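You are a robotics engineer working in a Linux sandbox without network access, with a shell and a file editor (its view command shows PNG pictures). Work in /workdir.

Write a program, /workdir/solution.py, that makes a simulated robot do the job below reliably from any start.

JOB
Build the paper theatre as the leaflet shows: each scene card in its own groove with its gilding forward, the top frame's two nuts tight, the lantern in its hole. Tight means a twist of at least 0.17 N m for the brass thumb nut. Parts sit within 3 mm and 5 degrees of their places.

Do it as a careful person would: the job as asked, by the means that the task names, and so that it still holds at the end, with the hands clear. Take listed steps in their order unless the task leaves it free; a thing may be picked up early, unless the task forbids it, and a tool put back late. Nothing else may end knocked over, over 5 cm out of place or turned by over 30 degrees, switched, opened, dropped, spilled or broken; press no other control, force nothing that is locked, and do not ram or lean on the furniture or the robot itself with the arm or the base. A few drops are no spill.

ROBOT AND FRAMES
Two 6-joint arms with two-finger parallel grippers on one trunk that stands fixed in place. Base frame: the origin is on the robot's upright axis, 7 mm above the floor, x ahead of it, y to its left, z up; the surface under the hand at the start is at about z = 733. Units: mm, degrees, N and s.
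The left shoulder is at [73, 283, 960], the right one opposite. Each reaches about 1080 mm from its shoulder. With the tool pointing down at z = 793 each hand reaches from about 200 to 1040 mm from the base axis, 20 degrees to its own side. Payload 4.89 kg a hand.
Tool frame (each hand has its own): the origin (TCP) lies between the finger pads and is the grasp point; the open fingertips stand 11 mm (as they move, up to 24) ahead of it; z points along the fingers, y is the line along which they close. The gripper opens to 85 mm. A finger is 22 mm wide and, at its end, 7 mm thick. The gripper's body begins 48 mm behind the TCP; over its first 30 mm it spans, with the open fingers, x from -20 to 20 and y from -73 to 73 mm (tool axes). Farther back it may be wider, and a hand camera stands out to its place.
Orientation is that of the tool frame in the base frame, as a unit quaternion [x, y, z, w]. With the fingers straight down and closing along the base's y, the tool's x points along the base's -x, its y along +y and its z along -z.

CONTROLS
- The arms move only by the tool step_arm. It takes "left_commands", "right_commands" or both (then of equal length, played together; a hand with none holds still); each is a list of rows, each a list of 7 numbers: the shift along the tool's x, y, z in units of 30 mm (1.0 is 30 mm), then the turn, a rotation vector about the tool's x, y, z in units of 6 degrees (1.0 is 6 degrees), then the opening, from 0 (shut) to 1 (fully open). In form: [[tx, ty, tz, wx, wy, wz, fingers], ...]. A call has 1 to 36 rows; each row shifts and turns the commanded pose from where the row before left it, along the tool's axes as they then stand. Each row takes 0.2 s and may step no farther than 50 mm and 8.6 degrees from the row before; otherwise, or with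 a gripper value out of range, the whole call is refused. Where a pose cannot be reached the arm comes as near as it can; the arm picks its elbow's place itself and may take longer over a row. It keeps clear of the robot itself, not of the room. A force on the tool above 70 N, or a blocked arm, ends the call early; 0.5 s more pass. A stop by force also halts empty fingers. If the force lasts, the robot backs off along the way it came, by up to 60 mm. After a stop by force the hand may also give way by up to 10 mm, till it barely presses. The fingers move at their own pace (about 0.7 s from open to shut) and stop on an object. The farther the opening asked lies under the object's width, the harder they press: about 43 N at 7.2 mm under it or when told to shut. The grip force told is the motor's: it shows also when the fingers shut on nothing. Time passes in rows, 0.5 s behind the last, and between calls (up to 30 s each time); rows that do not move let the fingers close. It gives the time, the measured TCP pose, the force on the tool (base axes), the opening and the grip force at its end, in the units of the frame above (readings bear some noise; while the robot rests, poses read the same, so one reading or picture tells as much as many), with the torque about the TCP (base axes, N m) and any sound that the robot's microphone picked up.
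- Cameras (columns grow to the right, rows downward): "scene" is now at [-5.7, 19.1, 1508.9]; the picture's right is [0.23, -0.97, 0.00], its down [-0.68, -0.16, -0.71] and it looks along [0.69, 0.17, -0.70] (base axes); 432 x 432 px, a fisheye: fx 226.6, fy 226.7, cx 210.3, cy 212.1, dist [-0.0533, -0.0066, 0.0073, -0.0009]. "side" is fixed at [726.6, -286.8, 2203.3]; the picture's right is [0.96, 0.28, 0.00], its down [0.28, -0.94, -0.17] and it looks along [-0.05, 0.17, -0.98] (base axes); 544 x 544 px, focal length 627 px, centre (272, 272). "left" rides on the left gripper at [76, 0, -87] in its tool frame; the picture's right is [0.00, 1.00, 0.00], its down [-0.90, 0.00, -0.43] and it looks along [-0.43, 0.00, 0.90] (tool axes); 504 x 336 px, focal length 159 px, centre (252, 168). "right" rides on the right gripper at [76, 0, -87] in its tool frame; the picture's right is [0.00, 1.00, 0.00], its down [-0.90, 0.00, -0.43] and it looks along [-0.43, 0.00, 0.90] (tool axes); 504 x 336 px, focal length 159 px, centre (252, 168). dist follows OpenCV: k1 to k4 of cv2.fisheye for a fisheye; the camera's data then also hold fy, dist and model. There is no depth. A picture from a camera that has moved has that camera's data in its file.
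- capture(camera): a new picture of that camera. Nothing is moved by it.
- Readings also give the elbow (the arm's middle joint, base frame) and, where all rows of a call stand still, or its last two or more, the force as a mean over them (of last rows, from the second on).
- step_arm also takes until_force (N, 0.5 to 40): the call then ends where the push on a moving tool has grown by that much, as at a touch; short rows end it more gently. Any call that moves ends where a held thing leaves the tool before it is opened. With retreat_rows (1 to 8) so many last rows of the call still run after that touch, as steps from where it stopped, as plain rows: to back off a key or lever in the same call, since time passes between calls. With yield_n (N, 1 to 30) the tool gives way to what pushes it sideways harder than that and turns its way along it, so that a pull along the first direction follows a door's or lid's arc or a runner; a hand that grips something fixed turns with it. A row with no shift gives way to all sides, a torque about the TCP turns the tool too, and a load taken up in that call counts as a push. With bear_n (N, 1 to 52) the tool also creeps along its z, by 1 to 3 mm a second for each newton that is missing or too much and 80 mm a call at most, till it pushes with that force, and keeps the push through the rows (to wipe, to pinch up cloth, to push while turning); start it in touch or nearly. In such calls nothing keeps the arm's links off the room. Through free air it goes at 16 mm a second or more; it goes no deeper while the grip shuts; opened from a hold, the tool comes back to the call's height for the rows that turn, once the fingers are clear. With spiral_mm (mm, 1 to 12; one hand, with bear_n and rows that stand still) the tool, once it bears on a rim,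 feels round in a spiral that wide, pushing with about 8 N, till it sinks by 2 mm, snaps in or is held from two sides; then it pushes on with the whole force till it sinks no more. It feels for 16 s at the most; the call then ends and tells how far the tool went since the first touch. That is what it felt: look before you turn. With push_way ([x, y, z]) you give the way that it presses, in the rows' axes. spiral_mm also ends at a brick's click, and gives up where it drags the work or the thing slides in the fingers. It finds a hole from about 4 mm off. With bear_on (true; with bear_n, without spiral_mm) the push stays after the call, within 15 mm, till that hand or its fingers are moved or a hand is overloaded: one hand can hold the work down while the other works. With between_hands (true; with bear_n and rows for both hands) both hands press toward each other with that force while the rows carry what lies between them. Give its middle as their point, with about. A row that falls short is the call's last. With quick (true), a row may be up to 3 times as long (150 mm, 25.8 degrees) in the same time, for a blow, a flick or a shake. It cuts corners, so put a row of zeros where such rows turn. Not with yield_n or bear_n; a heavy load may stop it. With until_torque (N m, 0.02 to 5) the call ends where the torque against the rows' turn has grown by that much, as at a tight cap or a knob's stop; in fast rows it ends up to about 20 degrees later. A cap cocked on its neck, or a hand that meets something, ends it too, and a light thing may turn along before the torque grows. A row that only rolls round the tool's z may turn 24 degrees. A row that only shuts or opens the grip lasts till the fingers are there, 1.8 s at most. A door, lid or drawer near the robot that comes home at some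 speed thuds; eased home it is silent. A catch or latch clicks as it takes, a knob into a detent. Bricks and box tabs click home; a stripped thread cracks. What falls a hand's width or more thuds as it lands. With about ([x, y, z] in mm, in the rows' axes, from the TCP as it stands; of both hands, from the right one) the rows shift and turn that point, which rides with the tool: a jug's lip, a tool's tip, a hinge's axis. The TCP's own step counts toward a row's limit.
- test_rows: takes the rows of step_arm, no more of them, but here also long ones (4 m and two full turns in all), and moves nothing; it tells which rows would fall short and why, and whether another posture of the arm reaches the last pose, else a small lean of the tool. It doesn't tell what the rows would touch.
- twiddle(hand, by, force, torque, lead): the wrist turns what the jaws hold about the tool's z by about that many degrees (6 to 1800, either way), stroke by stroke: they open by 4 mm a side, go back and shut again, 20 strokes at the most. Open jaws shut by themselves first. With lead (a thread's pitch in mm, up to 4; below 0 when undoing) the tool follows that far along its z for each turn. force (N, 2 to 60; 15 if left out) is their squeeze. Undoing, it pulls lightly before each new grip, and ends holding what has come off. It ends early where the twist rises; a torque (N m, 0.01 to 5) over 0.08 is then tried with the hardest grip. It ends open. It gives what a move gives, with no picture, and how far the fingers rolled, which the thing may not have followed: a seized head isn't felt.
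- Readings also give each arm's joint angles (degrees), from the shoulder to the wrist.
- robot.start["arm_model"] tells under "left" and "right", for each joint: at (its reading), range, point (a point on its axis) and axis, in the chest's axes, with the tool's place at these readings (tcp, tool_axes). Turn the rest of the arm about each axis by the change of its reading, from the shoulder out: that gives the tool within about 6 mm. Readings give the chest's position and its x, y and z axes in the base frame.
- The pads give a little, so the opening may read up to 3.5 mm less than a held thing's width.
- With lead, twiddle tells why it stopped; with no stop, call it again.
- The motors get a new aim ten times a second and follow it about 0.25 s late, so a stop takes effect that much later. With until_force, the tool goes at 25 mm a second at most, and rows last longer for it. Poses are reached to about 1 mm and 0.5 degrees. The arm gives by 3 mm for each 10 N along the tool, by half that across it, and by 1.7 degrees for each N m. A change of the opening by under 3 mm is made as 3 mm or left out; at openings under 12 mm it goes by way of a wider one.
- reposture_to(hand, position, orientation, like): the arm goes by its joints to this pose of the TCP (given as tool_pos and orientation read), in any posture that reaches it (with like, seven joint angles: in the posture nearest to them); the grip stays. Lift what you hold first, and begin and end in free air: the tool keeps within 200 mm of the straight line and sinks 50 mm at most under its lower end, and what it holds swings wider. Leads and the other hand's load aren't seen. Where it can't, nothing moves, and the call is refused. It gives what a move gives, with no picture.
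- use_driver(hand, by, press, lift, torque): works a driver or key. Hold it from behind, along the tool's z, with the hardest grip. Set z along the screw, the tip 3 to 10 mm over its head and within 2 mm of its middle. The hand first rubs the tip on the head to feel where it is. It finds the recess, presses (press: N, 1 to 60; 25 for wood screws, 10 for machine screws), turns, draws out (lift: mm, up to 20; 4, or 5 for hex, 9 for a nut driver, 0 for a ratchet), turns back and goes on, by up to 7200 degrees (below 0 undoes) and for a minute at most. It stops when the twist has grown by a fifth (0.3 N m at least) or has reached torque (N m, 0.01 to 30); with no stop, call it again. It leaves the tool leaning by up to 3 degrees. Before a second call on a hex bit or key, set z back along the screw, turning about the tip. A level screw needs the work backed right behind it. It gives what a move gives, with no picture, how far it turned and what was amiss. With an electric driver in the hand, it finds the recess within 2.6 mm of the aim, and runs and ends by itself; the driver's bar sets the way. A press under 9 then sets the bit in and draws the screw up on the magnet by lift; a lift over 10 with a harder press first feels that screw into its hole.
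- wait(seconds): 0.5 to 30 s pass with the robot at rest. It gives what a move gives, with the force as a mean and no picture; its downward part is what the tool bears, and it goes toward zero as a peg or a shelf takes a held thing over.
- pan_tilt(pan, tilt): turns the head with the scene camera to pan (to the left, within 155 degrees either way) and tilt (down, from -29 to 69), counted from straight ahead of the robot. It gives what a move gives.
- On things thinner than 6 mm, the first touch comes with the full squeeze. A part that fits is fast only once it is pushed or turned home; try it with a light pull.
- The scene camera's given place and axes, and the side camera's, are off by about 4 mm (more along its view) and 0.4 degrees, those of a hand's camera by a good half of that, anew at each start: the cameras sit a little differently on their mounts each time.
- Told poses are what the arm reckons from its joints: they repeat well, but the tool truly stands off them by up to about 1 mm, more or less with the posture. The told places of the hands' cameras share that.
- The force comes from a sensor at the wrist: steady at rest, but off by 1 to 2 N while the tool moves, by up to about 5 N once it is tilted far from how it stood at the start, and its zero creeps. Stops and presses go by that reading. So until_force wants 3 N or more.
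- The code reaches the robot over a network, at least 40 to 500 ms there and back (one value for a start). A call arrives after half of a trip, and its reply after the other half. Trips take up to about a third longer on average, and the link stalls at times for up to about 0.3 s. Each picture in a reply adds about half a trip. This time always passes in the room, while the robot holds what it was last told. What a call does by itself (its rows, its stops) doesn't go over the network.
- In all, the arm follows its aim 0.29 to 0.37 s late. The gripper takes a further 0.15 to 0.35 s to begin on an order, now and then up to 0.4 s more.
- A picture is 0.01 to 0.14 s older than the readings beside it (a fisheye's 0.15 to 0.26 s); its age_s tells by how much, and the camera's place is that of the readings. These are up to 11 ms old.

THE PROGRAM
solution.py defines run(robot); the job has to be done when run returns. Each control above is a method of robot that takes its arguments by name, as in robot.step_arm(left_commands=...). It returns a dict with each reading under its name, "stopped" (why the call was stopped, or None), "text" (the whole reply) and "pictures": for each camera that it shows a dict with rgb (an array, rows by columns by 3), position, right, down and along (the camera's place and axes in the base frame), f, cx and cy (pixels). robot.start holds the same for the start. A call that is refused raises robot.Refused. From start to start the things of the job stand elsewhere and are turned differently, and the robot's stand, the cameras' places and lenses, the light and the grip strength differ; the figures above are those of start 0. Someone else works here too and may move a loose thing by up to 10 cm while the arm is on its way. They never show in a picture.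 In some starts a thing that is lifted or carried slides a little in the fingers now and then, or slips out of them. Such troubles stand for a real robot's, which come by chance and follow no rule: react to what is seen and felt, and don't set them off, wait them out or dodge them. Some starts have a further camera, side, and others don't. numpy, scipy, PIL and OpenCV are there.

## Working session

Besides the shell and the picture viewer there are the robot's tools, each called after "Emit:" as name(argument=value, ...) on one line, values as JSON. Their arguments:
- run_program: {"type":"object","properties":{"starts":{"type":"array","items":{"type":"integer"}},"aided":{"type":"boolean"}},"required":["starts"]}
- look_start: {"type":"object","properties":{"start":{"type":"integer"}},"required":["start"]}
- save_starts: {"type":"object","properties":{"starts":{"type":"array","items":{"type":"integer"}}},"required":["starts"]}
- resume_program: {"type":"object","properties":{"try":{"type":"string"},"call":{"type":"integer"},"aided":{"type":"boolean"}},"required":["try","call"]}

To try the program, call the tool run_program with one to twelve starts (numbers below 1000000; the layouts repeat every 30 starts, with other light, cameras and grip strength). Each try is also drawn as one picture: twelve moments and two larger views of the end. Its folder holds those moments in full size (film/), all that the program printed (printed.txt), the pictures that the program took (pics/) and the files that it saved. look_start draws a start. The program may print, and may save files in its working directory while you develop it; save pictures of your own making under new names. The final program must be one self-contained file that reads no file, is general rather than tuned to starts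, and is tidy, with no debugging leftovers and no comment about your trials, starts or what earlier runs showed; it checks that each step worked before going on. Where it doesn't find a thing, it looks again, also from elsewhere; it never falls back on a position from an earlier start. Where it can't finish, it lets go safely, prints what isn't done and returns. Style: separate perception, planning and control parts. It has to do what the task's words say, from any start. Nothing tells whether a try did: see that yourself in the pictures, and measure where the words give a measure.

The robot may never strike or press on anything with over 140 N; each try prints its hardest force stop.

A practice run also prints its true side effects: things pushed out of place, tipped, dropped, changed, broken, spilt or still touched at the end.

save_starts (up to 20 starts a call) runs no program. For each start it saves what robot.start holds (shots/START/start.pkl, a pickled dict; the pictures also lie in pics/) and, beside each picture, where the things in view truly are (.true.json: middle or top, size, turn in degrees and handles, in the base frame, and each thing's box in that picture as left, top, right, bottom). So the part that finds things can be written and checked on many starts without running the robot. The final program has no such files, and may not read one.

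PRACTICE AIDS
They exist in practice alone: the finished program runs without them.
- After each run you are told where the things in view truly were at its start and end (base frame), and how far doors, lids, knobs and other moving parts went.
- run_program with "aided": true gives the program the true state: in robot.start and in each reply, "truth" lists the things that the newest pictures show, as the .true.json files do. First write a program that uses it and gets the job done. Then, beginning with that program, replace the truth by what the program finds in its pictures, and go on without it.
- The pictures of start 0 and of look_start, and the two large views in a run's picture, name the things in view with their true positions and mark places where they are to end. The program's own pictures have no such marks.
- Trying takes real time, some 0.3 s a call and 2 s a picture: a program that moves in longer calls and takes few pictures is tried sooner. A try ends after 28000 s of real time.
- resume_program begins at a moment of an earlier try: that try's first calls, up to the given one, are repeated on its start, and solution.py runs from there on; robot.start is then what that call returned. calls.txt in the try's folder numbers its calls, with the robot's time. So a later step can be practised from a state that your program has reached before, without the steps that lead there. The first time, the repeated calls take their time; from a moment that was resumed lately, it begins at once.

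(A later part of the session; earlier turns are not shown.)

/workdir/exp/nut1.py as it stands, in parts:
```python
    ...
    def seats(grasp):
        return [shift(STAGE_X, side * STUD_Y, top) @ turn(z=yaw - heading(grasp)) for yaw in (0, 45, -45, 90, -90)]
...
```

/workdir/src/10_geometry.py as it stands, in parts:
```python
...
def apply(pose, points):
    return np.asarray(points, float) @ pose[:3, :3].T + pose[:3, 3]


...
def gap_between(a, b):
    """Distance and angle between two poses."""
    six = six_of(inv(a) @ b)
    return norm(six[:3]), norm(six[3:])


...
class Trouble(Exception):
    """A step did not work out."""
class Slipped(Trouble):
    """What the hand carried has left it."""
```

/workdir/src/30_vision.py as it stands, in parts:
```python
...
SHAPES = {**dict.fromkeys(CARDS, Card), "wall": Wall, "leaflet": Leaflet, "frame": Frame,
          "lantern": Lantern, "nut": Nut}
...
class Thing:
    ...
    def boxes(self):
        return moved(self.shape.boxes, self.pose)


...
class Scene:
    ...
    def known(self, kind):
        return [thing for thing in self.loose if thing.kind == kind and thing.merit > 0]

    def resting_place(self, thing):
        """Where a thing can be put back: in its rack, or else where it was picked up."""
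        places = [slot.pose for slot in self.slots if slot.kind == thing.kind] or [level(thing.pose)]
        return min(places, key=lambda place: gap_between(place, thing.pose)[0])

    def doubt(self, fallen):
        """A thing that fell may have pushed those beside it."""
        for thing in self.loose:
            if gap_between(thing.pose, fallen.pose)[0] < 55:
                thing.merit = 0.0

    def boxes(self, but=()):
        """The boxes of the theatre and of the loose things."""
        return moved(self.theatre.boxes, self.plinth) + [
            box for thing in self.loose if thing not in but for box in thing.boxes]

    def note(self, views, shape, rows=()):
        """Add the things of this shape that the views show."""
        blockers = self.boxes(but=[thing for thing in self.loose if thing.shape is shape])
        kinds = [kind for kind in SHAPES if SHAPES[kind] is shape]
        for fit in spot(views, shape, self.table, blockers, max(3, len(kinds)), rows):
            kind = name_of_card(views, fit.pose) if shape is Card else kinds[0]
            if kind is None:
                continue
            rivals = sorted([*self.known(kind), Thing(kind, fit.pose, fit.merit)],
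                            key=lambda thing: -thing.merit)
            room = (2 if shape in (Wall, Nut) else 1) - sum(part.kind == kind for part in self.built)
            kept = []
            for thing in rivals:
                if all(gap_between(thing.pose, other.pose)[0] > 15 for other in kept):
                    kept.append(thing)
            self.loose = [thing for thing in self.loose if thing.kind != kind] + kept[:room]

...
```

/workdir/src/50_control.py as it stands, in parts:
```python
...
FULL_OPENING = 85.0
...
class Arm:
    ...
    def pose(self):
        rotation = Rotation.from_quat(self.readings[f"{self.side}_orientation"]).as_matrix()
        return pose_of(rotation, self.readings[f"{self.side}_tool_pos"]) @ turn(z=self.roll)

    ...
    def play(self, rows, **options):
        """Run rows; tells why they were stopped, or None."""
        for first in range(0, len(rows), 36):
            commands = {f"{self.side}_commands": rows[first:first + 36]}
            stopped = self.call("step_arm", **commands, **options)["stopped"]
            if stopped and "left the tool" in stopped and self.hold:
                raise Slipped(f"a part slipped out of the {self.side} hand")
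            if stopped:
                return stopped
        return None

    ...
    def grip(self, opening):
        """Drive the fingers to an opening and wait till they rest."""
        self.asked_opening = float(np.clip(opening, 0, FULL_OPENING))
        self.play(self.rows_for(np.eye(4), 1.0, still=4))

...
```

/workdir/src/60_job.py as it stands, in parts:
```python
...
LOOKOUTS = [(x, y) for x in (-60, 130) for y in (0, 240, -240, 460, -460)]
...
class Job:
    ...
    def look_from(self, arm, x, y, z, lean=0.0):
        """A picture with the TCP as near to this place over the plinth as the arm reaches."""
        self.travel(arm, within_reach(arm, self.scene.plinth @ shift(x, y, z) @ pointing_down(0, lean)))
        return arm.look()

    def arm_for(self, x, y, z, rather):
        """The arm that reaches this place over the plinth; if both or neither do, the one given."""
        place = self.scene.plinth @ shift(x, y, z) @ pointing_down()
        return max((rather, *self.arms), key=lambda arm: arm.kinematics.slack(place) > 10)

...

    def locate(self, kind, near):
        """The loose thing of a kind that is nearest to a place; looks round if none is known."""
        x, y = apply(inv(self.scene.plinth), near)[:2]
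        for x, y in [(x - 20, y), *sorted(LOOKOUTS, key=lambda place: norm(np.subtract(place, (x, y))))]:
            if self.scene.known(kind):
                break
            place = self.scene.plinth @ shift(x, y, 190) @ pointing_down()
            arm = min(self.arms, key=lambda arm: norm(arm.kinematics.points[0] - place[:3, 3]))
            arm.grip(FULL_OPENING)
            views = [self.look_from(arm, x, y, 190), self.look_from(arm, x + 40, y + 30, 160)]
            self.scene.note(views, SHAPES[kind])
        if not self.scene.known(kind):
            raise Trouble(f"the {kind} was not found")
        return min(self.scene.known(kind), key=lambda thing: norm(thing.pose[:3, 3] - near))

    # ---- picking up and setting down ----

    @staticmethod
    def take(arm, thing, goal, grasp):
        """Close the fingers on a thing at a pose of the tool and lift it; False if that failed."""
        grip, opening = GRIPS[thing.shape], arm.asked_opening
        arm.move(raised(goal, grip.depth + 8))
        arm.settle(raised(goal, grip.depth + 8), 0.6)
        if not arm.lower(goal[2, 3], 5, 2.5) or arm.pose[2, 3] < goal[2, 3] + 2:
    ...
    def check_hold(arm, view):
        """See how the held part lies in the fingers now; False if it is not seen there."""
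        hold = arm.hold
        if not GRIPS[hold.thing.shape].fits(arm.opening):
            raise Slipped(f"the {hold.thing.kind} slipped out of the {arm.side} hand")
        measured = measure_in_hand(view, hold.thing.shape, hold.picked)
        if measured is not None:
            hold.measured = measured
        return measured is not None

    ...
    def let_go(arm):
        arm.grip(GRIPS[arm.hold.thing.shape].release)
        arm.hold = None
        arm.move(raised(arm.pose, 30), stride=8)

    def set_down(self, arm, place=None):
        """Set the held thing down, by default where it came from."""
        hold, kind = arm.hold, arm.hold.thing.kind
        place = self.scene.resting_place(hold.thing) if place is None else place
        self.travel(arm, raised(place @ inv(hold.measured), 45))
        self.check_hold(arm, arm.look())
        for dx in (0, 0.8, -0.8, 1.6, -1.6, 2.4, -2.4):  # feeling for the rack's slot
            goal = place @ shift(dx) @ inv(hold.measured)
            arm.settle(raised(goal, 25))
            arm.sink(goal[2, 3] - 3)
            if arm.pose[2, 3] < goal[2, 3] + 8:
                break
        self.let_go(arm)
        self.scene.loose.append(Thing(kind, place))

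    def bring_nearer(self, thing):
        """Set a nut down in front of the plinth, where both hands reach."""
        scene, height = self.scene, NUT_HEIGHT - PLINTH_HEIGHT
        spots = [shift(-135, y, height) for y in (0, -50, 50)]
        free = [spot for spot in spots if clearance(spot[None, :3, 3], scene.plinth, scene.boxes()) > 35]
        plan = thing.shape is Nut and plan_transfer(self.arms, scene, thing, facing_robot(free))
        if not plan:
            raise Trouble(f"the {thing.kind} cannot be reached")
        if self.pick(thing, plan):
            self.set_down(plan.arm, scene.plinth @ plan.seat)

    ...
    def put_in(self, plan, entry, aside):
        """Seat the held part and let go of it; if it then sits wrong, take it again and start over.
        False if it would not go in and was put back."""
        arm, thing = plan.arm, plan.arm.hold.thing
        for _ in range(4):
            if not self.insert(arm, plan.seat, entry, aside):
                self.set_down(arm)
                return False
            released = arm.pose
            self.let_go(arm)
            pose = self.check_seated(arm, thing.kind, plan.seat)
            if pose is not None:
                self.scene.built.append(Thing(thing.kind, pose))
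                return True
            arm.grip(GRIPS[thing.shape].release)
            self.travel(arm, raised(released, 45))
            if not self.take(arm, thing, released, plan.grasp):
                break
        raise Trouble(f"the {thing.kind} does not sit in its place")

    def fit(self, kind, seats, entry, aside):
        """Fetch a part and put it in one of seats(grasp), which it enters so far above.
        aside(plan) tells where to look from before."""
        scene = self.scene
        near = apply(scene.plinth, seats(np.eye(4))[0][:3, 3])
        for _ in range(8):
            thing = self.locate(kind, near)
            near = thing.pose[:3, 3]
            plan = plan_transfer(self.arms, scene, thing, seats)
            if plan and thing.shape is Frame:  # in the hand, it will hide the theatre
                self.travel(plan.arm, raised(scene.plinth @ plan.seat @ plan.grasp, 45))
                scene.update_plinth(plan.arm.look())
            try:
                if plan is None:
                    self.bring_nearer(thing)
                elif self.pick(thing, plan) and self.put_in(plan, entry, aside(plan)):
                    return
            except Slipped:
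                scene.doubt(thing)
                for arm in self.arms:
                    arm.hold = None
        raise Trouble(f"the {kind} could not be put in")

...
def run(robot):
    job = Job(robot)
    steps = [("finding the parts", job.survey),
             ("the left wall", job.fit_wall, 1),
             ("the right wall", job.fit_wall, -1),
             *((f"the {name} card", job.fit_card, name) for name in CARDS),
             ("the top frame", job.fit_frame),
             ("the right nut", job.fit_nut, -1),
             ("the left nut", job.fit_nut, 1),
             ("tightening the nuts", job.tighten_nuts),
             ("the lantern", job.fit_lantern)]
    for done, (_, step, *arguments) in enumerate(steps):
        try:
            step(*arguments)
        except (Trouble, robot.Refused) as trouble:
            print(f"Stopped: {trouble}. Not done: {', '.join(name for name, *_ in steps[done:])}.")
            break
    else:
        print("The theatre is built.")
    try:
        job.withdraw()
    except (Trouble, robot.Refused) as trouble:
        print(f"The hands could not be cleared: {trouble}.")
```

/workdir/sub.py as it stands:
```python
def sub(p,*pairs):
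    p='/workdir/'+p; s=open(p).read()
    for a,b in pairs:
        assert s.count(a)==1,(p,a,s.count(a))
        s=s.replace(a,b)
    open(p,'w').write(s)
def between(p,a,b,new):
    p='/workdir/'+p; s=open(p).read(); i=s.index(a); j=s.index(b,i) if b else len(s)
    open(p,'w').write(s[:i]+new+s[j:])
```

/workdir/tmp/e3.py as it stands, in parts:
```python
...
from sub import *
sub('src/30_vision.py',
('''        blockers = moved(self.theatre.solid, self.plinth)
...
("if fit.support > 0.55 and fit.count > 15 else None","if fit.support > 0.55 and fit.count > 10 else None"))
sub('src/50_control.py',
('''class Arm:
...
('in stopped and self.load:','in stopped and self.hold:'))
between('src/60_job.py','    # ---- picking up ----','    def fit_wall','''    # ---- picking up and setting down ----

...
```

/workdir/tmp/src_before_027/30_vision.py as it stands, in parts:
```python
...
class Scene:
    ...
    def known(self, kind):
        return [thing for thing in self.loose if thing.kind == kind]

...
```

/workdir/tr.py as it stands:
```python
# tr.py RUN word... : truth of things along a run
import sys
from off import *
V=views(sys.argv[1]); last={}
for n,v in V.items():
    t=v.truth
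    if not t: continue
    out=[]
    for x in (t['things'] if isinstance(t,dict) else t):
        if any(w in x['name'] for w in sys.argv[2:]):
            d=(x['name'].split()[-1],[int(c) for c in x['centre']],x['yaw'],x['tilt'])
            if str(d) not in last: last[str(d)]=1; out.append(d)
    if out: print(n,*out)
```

```bash
cd /workdir && cat > tmp/ed.py <<'E'
from sub import *
between('src/30_vision.py',"    def doubt(","    def boxes(self, but",'''    def doubt(self, thing):
        """Keep a thing that was missed, dropped or set down as one to be looked for again,
        like those beside it, which it may have pushed."""
        if thing not in self.loose:
            self.loose.append(thing)
        for other in self.loose:
            if gap_between(other.pose, thing.pose)[0] < 55:
                other.merit = 0.0

''')
sub('src/30_vision.py',("""            rivals = sorted([*self.known(kind), Thing(kind, fit.pose, fit.merit)],
                            key=lambda thing: -thing.merit)
""","""            rivals = sorted([*self.known(kind), Thing(kind, fit.pose, fit.merit)],
                            key=lambda thing: -thing.merit)
"""),("if thing.kind == kind and thing.merit > 0]","if thing.kind == kind]"))
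between('src/60_job.py',"    def locate(","    # ---- picking up",'''    def locate(self, kind, near):
        """The loose thing of a kind that is nearest to a place. If that is in doubt or unknown,
        looks where it was last, and then all round."""
        scene = self.scene

        def nearest(things):
            return min(things, key=lambda thing: norm(thing.pose[:3, 3] - near), default=None)

        thing = nearest(scene.known(kind))
        if thing and thing.merit:
            return thing
        last = apply(inv(scene.plinth), thing.pose[:3, 3] if thing else near)[:2]
        for x, y in [last - (20, 0), *sorted(LOOKOUTS, key=lambda place: norm(place - last))]:
            arm = self.arm_for(x + 40, y, 190, rather=self.arms[int(y > 0)])
            arm.grip(FULL_OPENING)
            views = [self.look_from(arm, x, y, 190), self.look_from(arm, x + 40, y + 30, 160)]
            scene.note(views, SHAPES[kind])
            thing = nearest(thing for thing in scene.known(kind) if thing.merit)
            if thing:
                return thing
        raise Trouble("the part was not found")

''')
sub('src/60_job.py',
("""        hold, kind = arm.hold, arm.hold.thing.kind
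        place = self.scene.resting_place(hold.thing) if place is None else place
""","""        hold = arm.hold
        hold.thing.pose = place = self.scene.resting_place(hold.thing) if place is None else place
"""),
("""        self.let_go(arm)
        self.scene.loose.append(Thing(kind, place))
""","""        self.let_go(arm)
"""),
("""        near = apply(scene.plinth, seats(np.eye(4))[0][:3, 3])
        for _ in range(8):
            thing = self.locate(kind, near)
            near = thing.pose[:3, 3]
""","""        for _ in range(8):
            thing = self.locate(kind, apply(scene.plinth, seats(np.eye(4))[0][:3, 3]))
"""),
("""                scene.doubt(thing)
                for arm in self.arms:
                    arm.hold = None
""","""                arm = next(arm for arm in self.arms if arm.hold)
                thing.pose[:2, 3] = (arm.pose @ arm.hold.measured)[:2, 3]
                arm.hold = None
            scene.doubt(thing)
"""),
('raise Trouble(f"the {kind} could not be put in")','raise Trouble("the part could not be put in")'),
('raise Trouble(f"the {thing.kind} does not sit in its place")','raise Trouble("the part does not sit in its place")'),
('raise Trouble(f"the {thing.kind} cannot be reached")','raise Trouble("the part cannot be reached")'),
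('raise Slipped(f"the {hold.thing.kind} slipped out','raise Slipped(f"the part slipped out'),
("for done, (_, step, *arguments) in enumerate(steps):","for done, (title, step, *arguments) in enumerate(steps):"),
("""print(f"Stopped: {trouble}. Not done: {', '.join(name for name, *_ in steps[done:])}.")""",
"""print(f"Stopped at {title}: {trouble}.")
            print(f"Not done: {', '.join(title for title, *_ in steps[done:])}.")"""))
sub('src/50_control.py',('f"a part slipped out','f"the part slipped out'))
E
./py tmp/ed.py && ./build.sh
```

```text
(no output)
```

Emit:
run_program(starts=[17,14,11,18,19,20], aided=true)

```text
start 17: the program ran to its end; ended at 1389 s after 466 calls; force stops 0; side effects: none; picture: runs/027_start17/film.png
truly, at the start (base frame, mm): grooved wall middle [726.0, 306.0, 788.0], turned -173.0 degrees; grooved wall middle [740.0, -165.0, 788.0], turned -173.0 degrees; sky scene card middle [691.0, -171.0, 783.0], turned -83.0 degrees; hill scene card middle [639.0, 296.0, 783.0], turned -83.0 degrees; town scene card middle [559.0, 287.0, 783.0], turned -83.0 degrees; forest scene card middle [652.0, -175.0, 783.0], turned -83.0 degrees; fence scene card middle [677.0, 301.0, 783.0], turned -83.0 degrees; curtain scene card middle [614.0, -180.0, 783.0], turned -83.0 degrees; arch scene card middle [598.0, 292.0, 783.0], turned -83.0 degrees; top frame middle [896.0, -195.0, 739.0], turned 85.0 degrees; toy street lantern middle [696.0, -291.0, 774.0], turned -83.0 degrees; brass thumb nut middle [669.0, 413.0, 742.0], turned -10.0 degrees; brass thumb nut middle [770.0, 512.0, 742.0], turned -176.0 degrees; theatre plinth middle [715.0, 68.0, 799.0], turned -83.0 degrees
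truly, at the end (base frame, mm): grooved wall middle [724.0, 138.0, 793.0], turned -83.0 degrees; grooved wall middle [740.0, 2.0, 793.0], turned 97.0 degrees; sky scene card middle [779.0, 75.0, 796.0], turned -83.0 degrees; hill scene card middle [763.0, 73.0, 796.0], turned -83.0 degrees; town scene card middle [747.0, 72.0, 796.0], turned -83.0 degrees; forest scene card middle [732.0, 70.0, 796.0], turned -83.0 degrees; fence scene card middle [716.0, 68.0, 796.0], turned -84.0 degrees; curtain scene card middle [700.0, 67.0, 796.0], turned -84.0 degrees; arch scene card middle [684.0, 64.0, 796.0], turned -83.0 degrees; top frame middle [731.0, 70.0, 845.0], turned 97.0 degrees; toy street lantern middle [640.0, 102.0, 779.0], turned -84.0 degrees; brass thumb nut middle [741.0, -17.0, 857.0], turned 10.0 degrees; brass thumb nut middle [722.0, 158.0, 857.0], turned 142.0 degrees
The theatre is built.

start 14: the program ran to its end; ended at 1339 s after 455 calls; force stops 0; side effects: none; picture: runs/027_start14/film.png
truly, at the start (base frame, mm): grooved wall middle [797.0, 3.0, 787.0], turned 174.0 degrees; grooved wall middle [707.0, -460.0, 787.0], turned 174.0 degrees; sky scene card middle [658.0, -455.0, 782.0], turned -96.0 degrees; hill scene card middle [709.0, 12.0, 782.0], turned -96.0 degrees; town scene card middle [630.0, 21.0, 782.0], turned -96.0 degrees; forest scene card middle [620.0, -451.0, 782.0], turned -96.0 degrees; fence scene card middle [748.0, 8.0, 782.0], turned -96.0 degrees; curtain scene card middle [581.0, -447.0, 782.0], turned -96.0 degrees; arch scene card middle [668.0, 17.0, 782.0], turned -96.0 degrees; top frame middle [917.0, -533.0, 738.0], turned -105.0 degrees; toy street lantern middle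 [637.0, -573.0, 772.0], turned -96.0 degrees; brass thumb nut middle [891.0, 58.0, 741.0], turned 117.0 degrees; brass thumb nut middle [580.0, -197.0, 741.0], turned 99.0 degrees; theatre plinth middle [734.0, -227.0, 798.0], turned -96.0 degrees
truly, at the end (base frame, mm): grooved wall middle [758.0, -160.0, 792.0], turned -96.0 degrees; grooved wall middle [742.0, -297.0, 792.0], turned 84.0 degrees; sky scene card middle [797.0, -234.0, 795.0], turned -96.0 degrees; hill scene card middle [781.0, -232.0, 795.0], turned -96.0 degrees; town scene card middle [765.0, -231.0, 795.0], turned -97.0 degrees; forest scene card middle [750.0, -229.0, 795.0], turned -97.0 degrees; fence scene card middle [734.0, -227.0, 795.0], turned -97.0 degrees; curtain scene card middle [718.0, -224.0, 795.0], turned -97.0 degrees; arch scene card middle [703.0, -222.0, 795.0], turned -97.0 degrees; top frame middle [750.0, -228.0, 844.0], turned -97.0 degrees; toy street lantern middle [668.0, -177.0, 778.0], turned -96.0 degrees; brass thumb nut middle [760.0, -141.0, 856.0], turned 78.0 degrees; brass thumb nut middle [740.0, -316.0, 856.0], turned 70.0 degrees
The theatre is built.

start 11: the program ran to its end; ended at 1469 s after 496 calls; force stops 0; side effects: none; picture: runs/027_start11/film.png
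truly, at the start (base frame, mm): grooved wall middle [811.0, 52.0, 803.0], turned 174.0 degrees; grooved wall middle [721.0, -411.0, 803.0], turned 174.0 degrees; sky scene card middle [672.0, -406.0, 798.0], turned -96.0 degrees; hill scene card middle [724.0, 61.0, 798.0], turned -96.0 degrees; town scene card middle [644.0, 70.0, 798.0], turned -96.0 degrees; forest scene card middle [634.0, -402.0, 798.0], turned -96.0 degrees; fence scene card middle [762.0, 57.0, 798.0], turned -96.0 degrees; curtain scene card middle [595.0, -398.0, 798.0], turned -96.0 degrees; arch scene card middle [683.0, 65.0, 798.0], turned -96.0 degrees; top frame middle [810.0, -453.0, 754.0], turned -97.0 degrees; toy street lantern middle [651.0, -525.0, 788.0], turned -96.0 degrees; brass thumb nut middle [817.0, 225.0, 757.0], turned 171.0 degrees; brass thumb nut middle [947.0, 105.0, 757.0], turned -84.0 degrees; theatre plinth middle [748.0, -178.0, 814.0], turned -96.0 degrees
truly, at the end (base frame, mm): grooved wall middle [772.0, -111.0, 808.0], turned -96.0 degrees; grooved wall middle [756.0, -249.0, 808.0], turned 84.0 degrees; sky scene card middle [812.0, -185.0, 811.0], turned -96.0 degrees; hill scene card middle [796.0, -184.0, 811.0], turned -96.0 degrees; town scene card middle [780.0, -182.0, 811.0], turned -96.0 degrees; forest scene card middle [764.0, -181.0, 811.0], turned -97.0 degrees; fence scene card middle [748.0, -178.0, 811.0], turned -96.0 degrees; curtain scene card middle [732.0, -176.0, 811.0], turned -97.0 degrees; arch scene card middle [716.0, -174.0, 811.0], turned -97.0 degrees; top frame middle [764.0, -180.0, 860.0], turned 83.0 degrees; toy street lantern middle [682.0, -128.0, 794.0], turned -96.0 degrees; brass thumb nut middle [774.0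, -92.0, 872.0], turned 134.0 degrees; brass thumb nut middle [754.0, -267.0, 872.0], turned -137.0 degrees
The theatre is built.

start 18: the program ran to its end; ended at 1369 s after 451 calls; force stops 0; side effects: none; picture: runs/027_start18/film.png
truly, at the start (base frame, mm): grooved wall middle [691.0, 232.0, 799.0], turned -177.0 degrees; grooved wall middle [676.0, -240.0, 799.0], turned -177.0 degrees; sky scene card middle [627.0, -243.0, 794.0], turned -87.0 degrees; hill scene card middle [603.0, 227.0, 794.0], turned -87.0 degrees; town scene card middle [523.0, 222.0, 794.0], turned -87.0 degrees; forest scene card middle [588.0, -245.0, 794.0], turned -87.0 degrees; fence scene card middle [642.0, 229.0, 794.0], turned -87.0 degrees; curtain scene card middle [550.0, -247.0, 794.0], turned -87.0 degrees; arch scene card middle [562.0, 224.0, 794.0], turned -87.0 degrees; top frame middle [777.0, -255.0, 751.0], turned -84.0 degrees; toy street lantern middle [625.0, -363.0, 785.0], turned -87.0 degrees; brass thumb nut middle [517.0, 325.0, 753.0], turned -121.0 degrees; brass thumb nut middle [825.0, 63.0, 753.0], turned 74.0 degrees; theatre plinth middle [665.0, -5.0, 810.0], turned -87.0 degrees; fibre paste jar lid middle [1046.0, 536.0, 809.0], turned -83.0 degrees
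truly, at the end (base frame, mm): grooved wall middle [678.0, 65.0, 804.0], turned -87.0 degrees; grooved wall middle [686.0, -73.0, 804.0], turned 93.0 degrees; sky scene card middle [729.0, -1.0, 807.0], turned -87.0 degrees; hill scene card middle [713.0, -3.0, 807.0], turned -87.0 degrees; town scene card middle [697.0, -4.0, 807.0], turned -87.0 degrees; forest scene card middle [682.0, -4.0, 807.0], turned -87.0 degrees; fence scene card middle [666.0, -5.0, 807.0], turned -87.0 degrees; curtain scene card middle [650.0, -6.0, 807.0], turned -87.0 degrees; arch scene card middle [634.0, -6.0, 807.0], turned -87.0 degrees; top frame middle [681.0, -4.0, 856.0], turned -87.0 degrees; toy street lantern middle [592.0, 33.0, 791.0], turned -86.0 degrees; brass thumb nut middle [677.0, 83.0, 868.0], turned -89.0 degrees; brass thumb nut middle [686.0, -92.0, 868.0], turned 96.0 degrees
The theatre is built.

start 19: the program ran to its end; ended at 1477 s after 485 calls; force stops 0; side effects: none; picture: runs/027_start19/film.png
truly, at the start (base frame, mm): grooved wall middle [735.0, 284.0, 791.0], turned -179.0 degrees; grooved wall middle [702.0, -186.0, 791.0], turned -179.0 degrees; sky scene card middle [652.0, -187.0, 786.0], turned -89.0 degrees; hill scene card middle [647.0, 283.0, 786.0], turned -89.0 degrees; town scene card middle [567.0, 282.0, 786.0], turned -89.0 degrees; forest scene card middle [614.0, -187.0, 786.0], turned -89.0 degrees; fence scene card middle [686.0, 284.0, 786.0], turned -89.0 degrees; curtain scene card middle [575.0, -188.0, 786.0], turned -89.0 degrees; arch scene card middle [606.0, 282.0, 786.0], turned -89.0 degrees; top frame middle [839.0, -289.0, 743.0], turned -6.0 degrees; toy street lantern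 middle [645.0, -307.0, 777.0], turned -89.0 degrees; brass thumb nut middle [757.0, 187.0, 745.0], turned -113.0 degrees; brass thumb nut middle [852.0, 188.0, 745.0], turned -34.0 degrees; theatre plinth middle [700.0, 49.0, 802.0], turned -89.0 degrees
truly, at the end (base frame, mm): grooved wall middle [716.0, 119.0, 796.0], turned -89.0 degrees; grooved wall middle [718.0, -20.0, 796.0], turned 91.0 degrees; sky scene card middle [765.0, 50.0, 799.0], turned -89.0 degrees; hill scene card middle [749.0, 51.0, 799.0], turned -89.0 degrees; town scene card middle [733.0, 51.0, 799.0], turned -89.0 degrees; forest scene card middle [717.0, 50.0, 799.0], turned -89.0 degrees; fence scene card middle [701.0, 49.0, 799.0], turned -89.0 degrees; curtain scene card middle [685.0, 50.0, 799.0], turned -89.0 degrees; arch scene card middle [669.0, 49.0, 799.0], turned -89.0 degrees; top frame middle [717.0, 49.0, 849.0], turned -89.0 degrees; toy street lantern middle [630.0, 90.0, 783.0], turned -89.0 degrees; brass thumb nut middle [716.0, 137.0, 860.0], turned -34.0 degrees; brass thumb nut middle [718.0, -39.0, 860.0], turned -59.0 degrees
The theatre is built.

start 20: the program ran to its end; ended at 1577 s after 512 calls; force stops 0; side effects: none; picture: runs/027_start20/film.png
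truly, at the start (base frame, mm): grooved wall middle [702.0, 169.0, 794.0], turned -174.0 degrees; grooved wall middle [712.0, -303.0, 794.0], turned -174.0 degrees; sky scene card middle [663.0, -308.0, 789.0], turned -84.0 degrees; hill scene card middle [614.0, 159.0, 789.0], turned -84.0 degrees; town scene card middle [535.0, 151.0, 789.0], turned -84.0 degrees; forest scene card middle [624.0, -312.0, 789.0], turned -84.0 degrees; fence scene card middle [653.0, 163.0, 789.0], turned -84.0 degrees; curtain scene card middle [585.0, -316.0, 789.0], turned -84.0 degrees; arch scene card middle [573.0, 155.0, 789.0], turned -84.0 degrees; top frame middle [911.0, -267.0, 745.0], turned -84.0 degrees; toy street lantern middle [667.0, -428.0, 779.0], turned -84.0 degrees; brass thumb nut middle [569.0, -79.0, 748.0], turned -20.0 degrees; brass thumb nut middle [800.0, 72.0, 748.0], turned 90.0 degrees; theatre plinth middle [689.0, -69.0, 805.0], turned -84.0 degrees; leaflet middle [961.0, 86.0, 873.0], turned -82.0 degrees
truly, at the end (base frame, mm): grooved wall middle [698.0, 1.0, 799.0], turned -84.0 degrees; grooved wall middle [713.0, -136.0, 799.0], turned 96.0 degrees; sky scene card middle [753.0, -62.0, 802.0], turned -84.0 degrees; hill scene card middle [737.0, -63.0, 802.0], turned -84.0 degrees; town scene card middle [721.0, -66.0, 802.0], turned -84.0 degrees; forest scene card middle [705.0, -67.0, 802.0], turned -84.0 degrees; fence scene card middle [690.0, -68.0, 802.0], turned -84.0 degrees; curtain scene card middle [674.0, -72.0, 802.0], turned -84.0 degrees; arch scene card middle [658.0, -72.0, 802.0], turned -84.0 degrees; top frame middle [706.0, -68.0, 851.0], turned 96.0 degrees; toy street lantern middle [603.0, -128.0, 759.0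], turned 124.0 degrees; brass thumb nut middle [715.0, -155.0, 862.0], turned -59.0 degrees; brass thumb nut middle [696.0, 20.0, 863.0], turned 179.0 degrees
Stopped at the lantern: the part was not found.
Not done: the lantern.
```

```bash
cd /workdir; python3 sm.py 027; grep -h -B1 SLIPPED runs/027*/log.txt | cut -c1-170; grep -v "^   fit" runs/027_start20/log.txt | sed -n '/fit_lantern/,$p' | head -16 | cut -c1-200; python3 tr.py 027_start20 lantern | tail -3
```

```text
027_start11 [wall -1@52 p1 h3 ] [card forest@180 p3 h1 EVENT#188 EVENT#201] [lantern@457 p1 h2 inhand?468 inhand?470 inhand?482] | lantern@457 [] cpu 37.12
027_start14  | lantern@429 [] cpu 28.35
027_start17  | lantern@440 [] cpu 23.17
027_start18 [wall 1@23 p1 h2 ] | lantern@426 [] cpu 22.91
027_start19 [frame@270 p2 h1 EVENT#280] [nut -1@315 p2 h1 EVENT#325] | lantern@459 [] cpu 24.86
027_start20 [card fence@188 p1 h2 ] [lantern@440 p1 h0 EVENT#449] | lantern@440 ["TROUBLE ('the part was not found',) ['g:1586', 'fit_lantern:1458', 'fit:1418', 'locate:1252']"] cpu 24.61
#188 t=405.6 right step_arm n=17  p=[ 632.5 -417.   922.6] w=0.0 F=[-0.3 -0.4 -0.1] M=[ 0.07 -0.02 -0.01] G=17.6 stopped in row 13 (right hand): the held thing left the t
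SLIPPED ('the part slipped out of the right hand',) ['_tk2:1625', 'take:1268', 'move:1088', 'play:1077']
--
#201 t=432.1 right step_arm n=16  p=[ 630.7 -418.3  889.9] w=0.0 F=[-0.1 -0.2 -0.4] M=[ 0.02  0.01 -0.02] G=17.4 stopped in row 7 (right hand): the held thing left the to
SLIPPED ('the part slipped out of the right hand',) ['_tk2:1625', 'take:1268', 'move:1088', 'play:1077']
--
#280 t=626.9 right step_arm n=8  p=[ 833.1 -346.2  803.5] w=0.0 F=[0.2 0.1 0.4] M=[0.01 0.05 0.01] G=21.0 stopped in row 8 (right hand): the held thing left the tool 
SLIPPED ('the part slipped out of the right hand',) ['_tk2:1625', 'take:1268', 'move:1088', 'play:1077']
--
#325 t=721.0 left step_arm n=18  p=[753.3 169.8 915.8] w=0.0 F=[-1.   1.4  0.3] M=[-0.19 -0.13  0.03] G=19.9 stopped in row 6 (left hand): the held thing left the tool he
SLIPPED ('the part slipped out of the left hand',) ['line_up:1336', 'travel:1171', 'move:1088', 'play:1077']
--
#449 t=1454.2 right step_arm n=16  p=[615.9 -87.4 962.4] w=0.0 F=[-0.1  0.6 -0.6] M=[-0.05  0.01  0.  ] G=30.3 stopped in row 15 (right hand): the held thing left the too
SLIPPED ('the part slipped out of the right hand',) ['line_up:1336', 'travel:1171', 'move:1088', 'play:1077']
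STATE 440 ('fit_lantern',)
PLAN lantern [ -60.9  -354.06   54.72   -0.41    0.04   -0.08] right grasp [-4.27  0.    6.15] pick 6.05 put -0.0 lean 10.0 2.47
#441 t=1434.3 right step_arm n=5  p=[ 714.9 -155.5  912.6] w=34.4 F=[ 0.1  0.3 -0.2] M=[-0.02  0.07  0.  ] G=0.1  
#442 t=1437.9 right step_arm n=13  p=[ 663.4 -429.5  863.1] w=34.4 F=[ 0.3  0.8 -0.1] M=[-0.1   0.1  -0.01] G=0.0  
TAKE
#444 t=1440.0 right step_arm n=2  p=[ 662.8 -428.2  846.9] w=34.4 F=[0.2 0.7 0. ] M=[-0.08  0.07 -0.02] G=0.2  
#445 t=1441.8 right step_arm n=4  p=[ 662.3 -429.4  846.2] w=34.4 F=[0.3 1.1 0.1] M=[-0.13  0.08 -0.01] G=0.0  
#446 t=1445.1 right step_arm n=12 {'until_force': 5} p=[ 662.  -429.2  818. ] w=34.4 F=[-0.3  1.   0.4] M=[-0.1   0.02 -0.03] G=0.0  
#447 t=1447.7 right step_arm n=5  p=[ 662.1 -429.2  818.1] w=14.3 F=[-0.4  1.   0.6] M=[-0.12  0.   -0.03] G=37.9  
#448 t=1450.4 right step_arm n=8  p=[ 662.5 -429.6  858.3] w=14.3 F=[-0.3  0.7 -0.6] M=[-0.08 -0.01 -0.04] G=38.3  
#449 t=1454.2 right step_arm n=16  p=[615.9 -87.4 962.4] w=0.0 F=[-0.1  0.6 -0.6] M=[-0.05  0.01  0.  ] G=30.3 stopped in row 15 (right hand): the held thing left the tool heard: thud
SLIPPED ('the part slipped out of the right hand',) ['line_up:1336', 'travel:1171', 'move:1088', 'play:1077']
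#450 t=1457.0 right step_arm n=5  p=[615.8 -87.2 962.3] w=85.2 F=[-0.2  0.3 -0.5] M=[-0.02  0.   -0.01] G=0.2  
#451 t=1458.8 right step_arm n=4  p=[600.6 -89.1 948.1] w=85.2 F=[ 0.5 -0.2  0.3] M=[0.07 0.11 0.  ] G=0.0  
#453 t=1461.3 right step_arm n=4  p=[637.1 -55.4 917.3] w=85.2 F=[-0.3  0.5 -0.1] M=[-0.06  0.    0.01] G=0.0  
   spot Lantern [452, 454]
3 ('lantern', [667, -428, 779], -84.0, 0)
452 ('lantern', [603, -128, 759], 124.0, 116)
```

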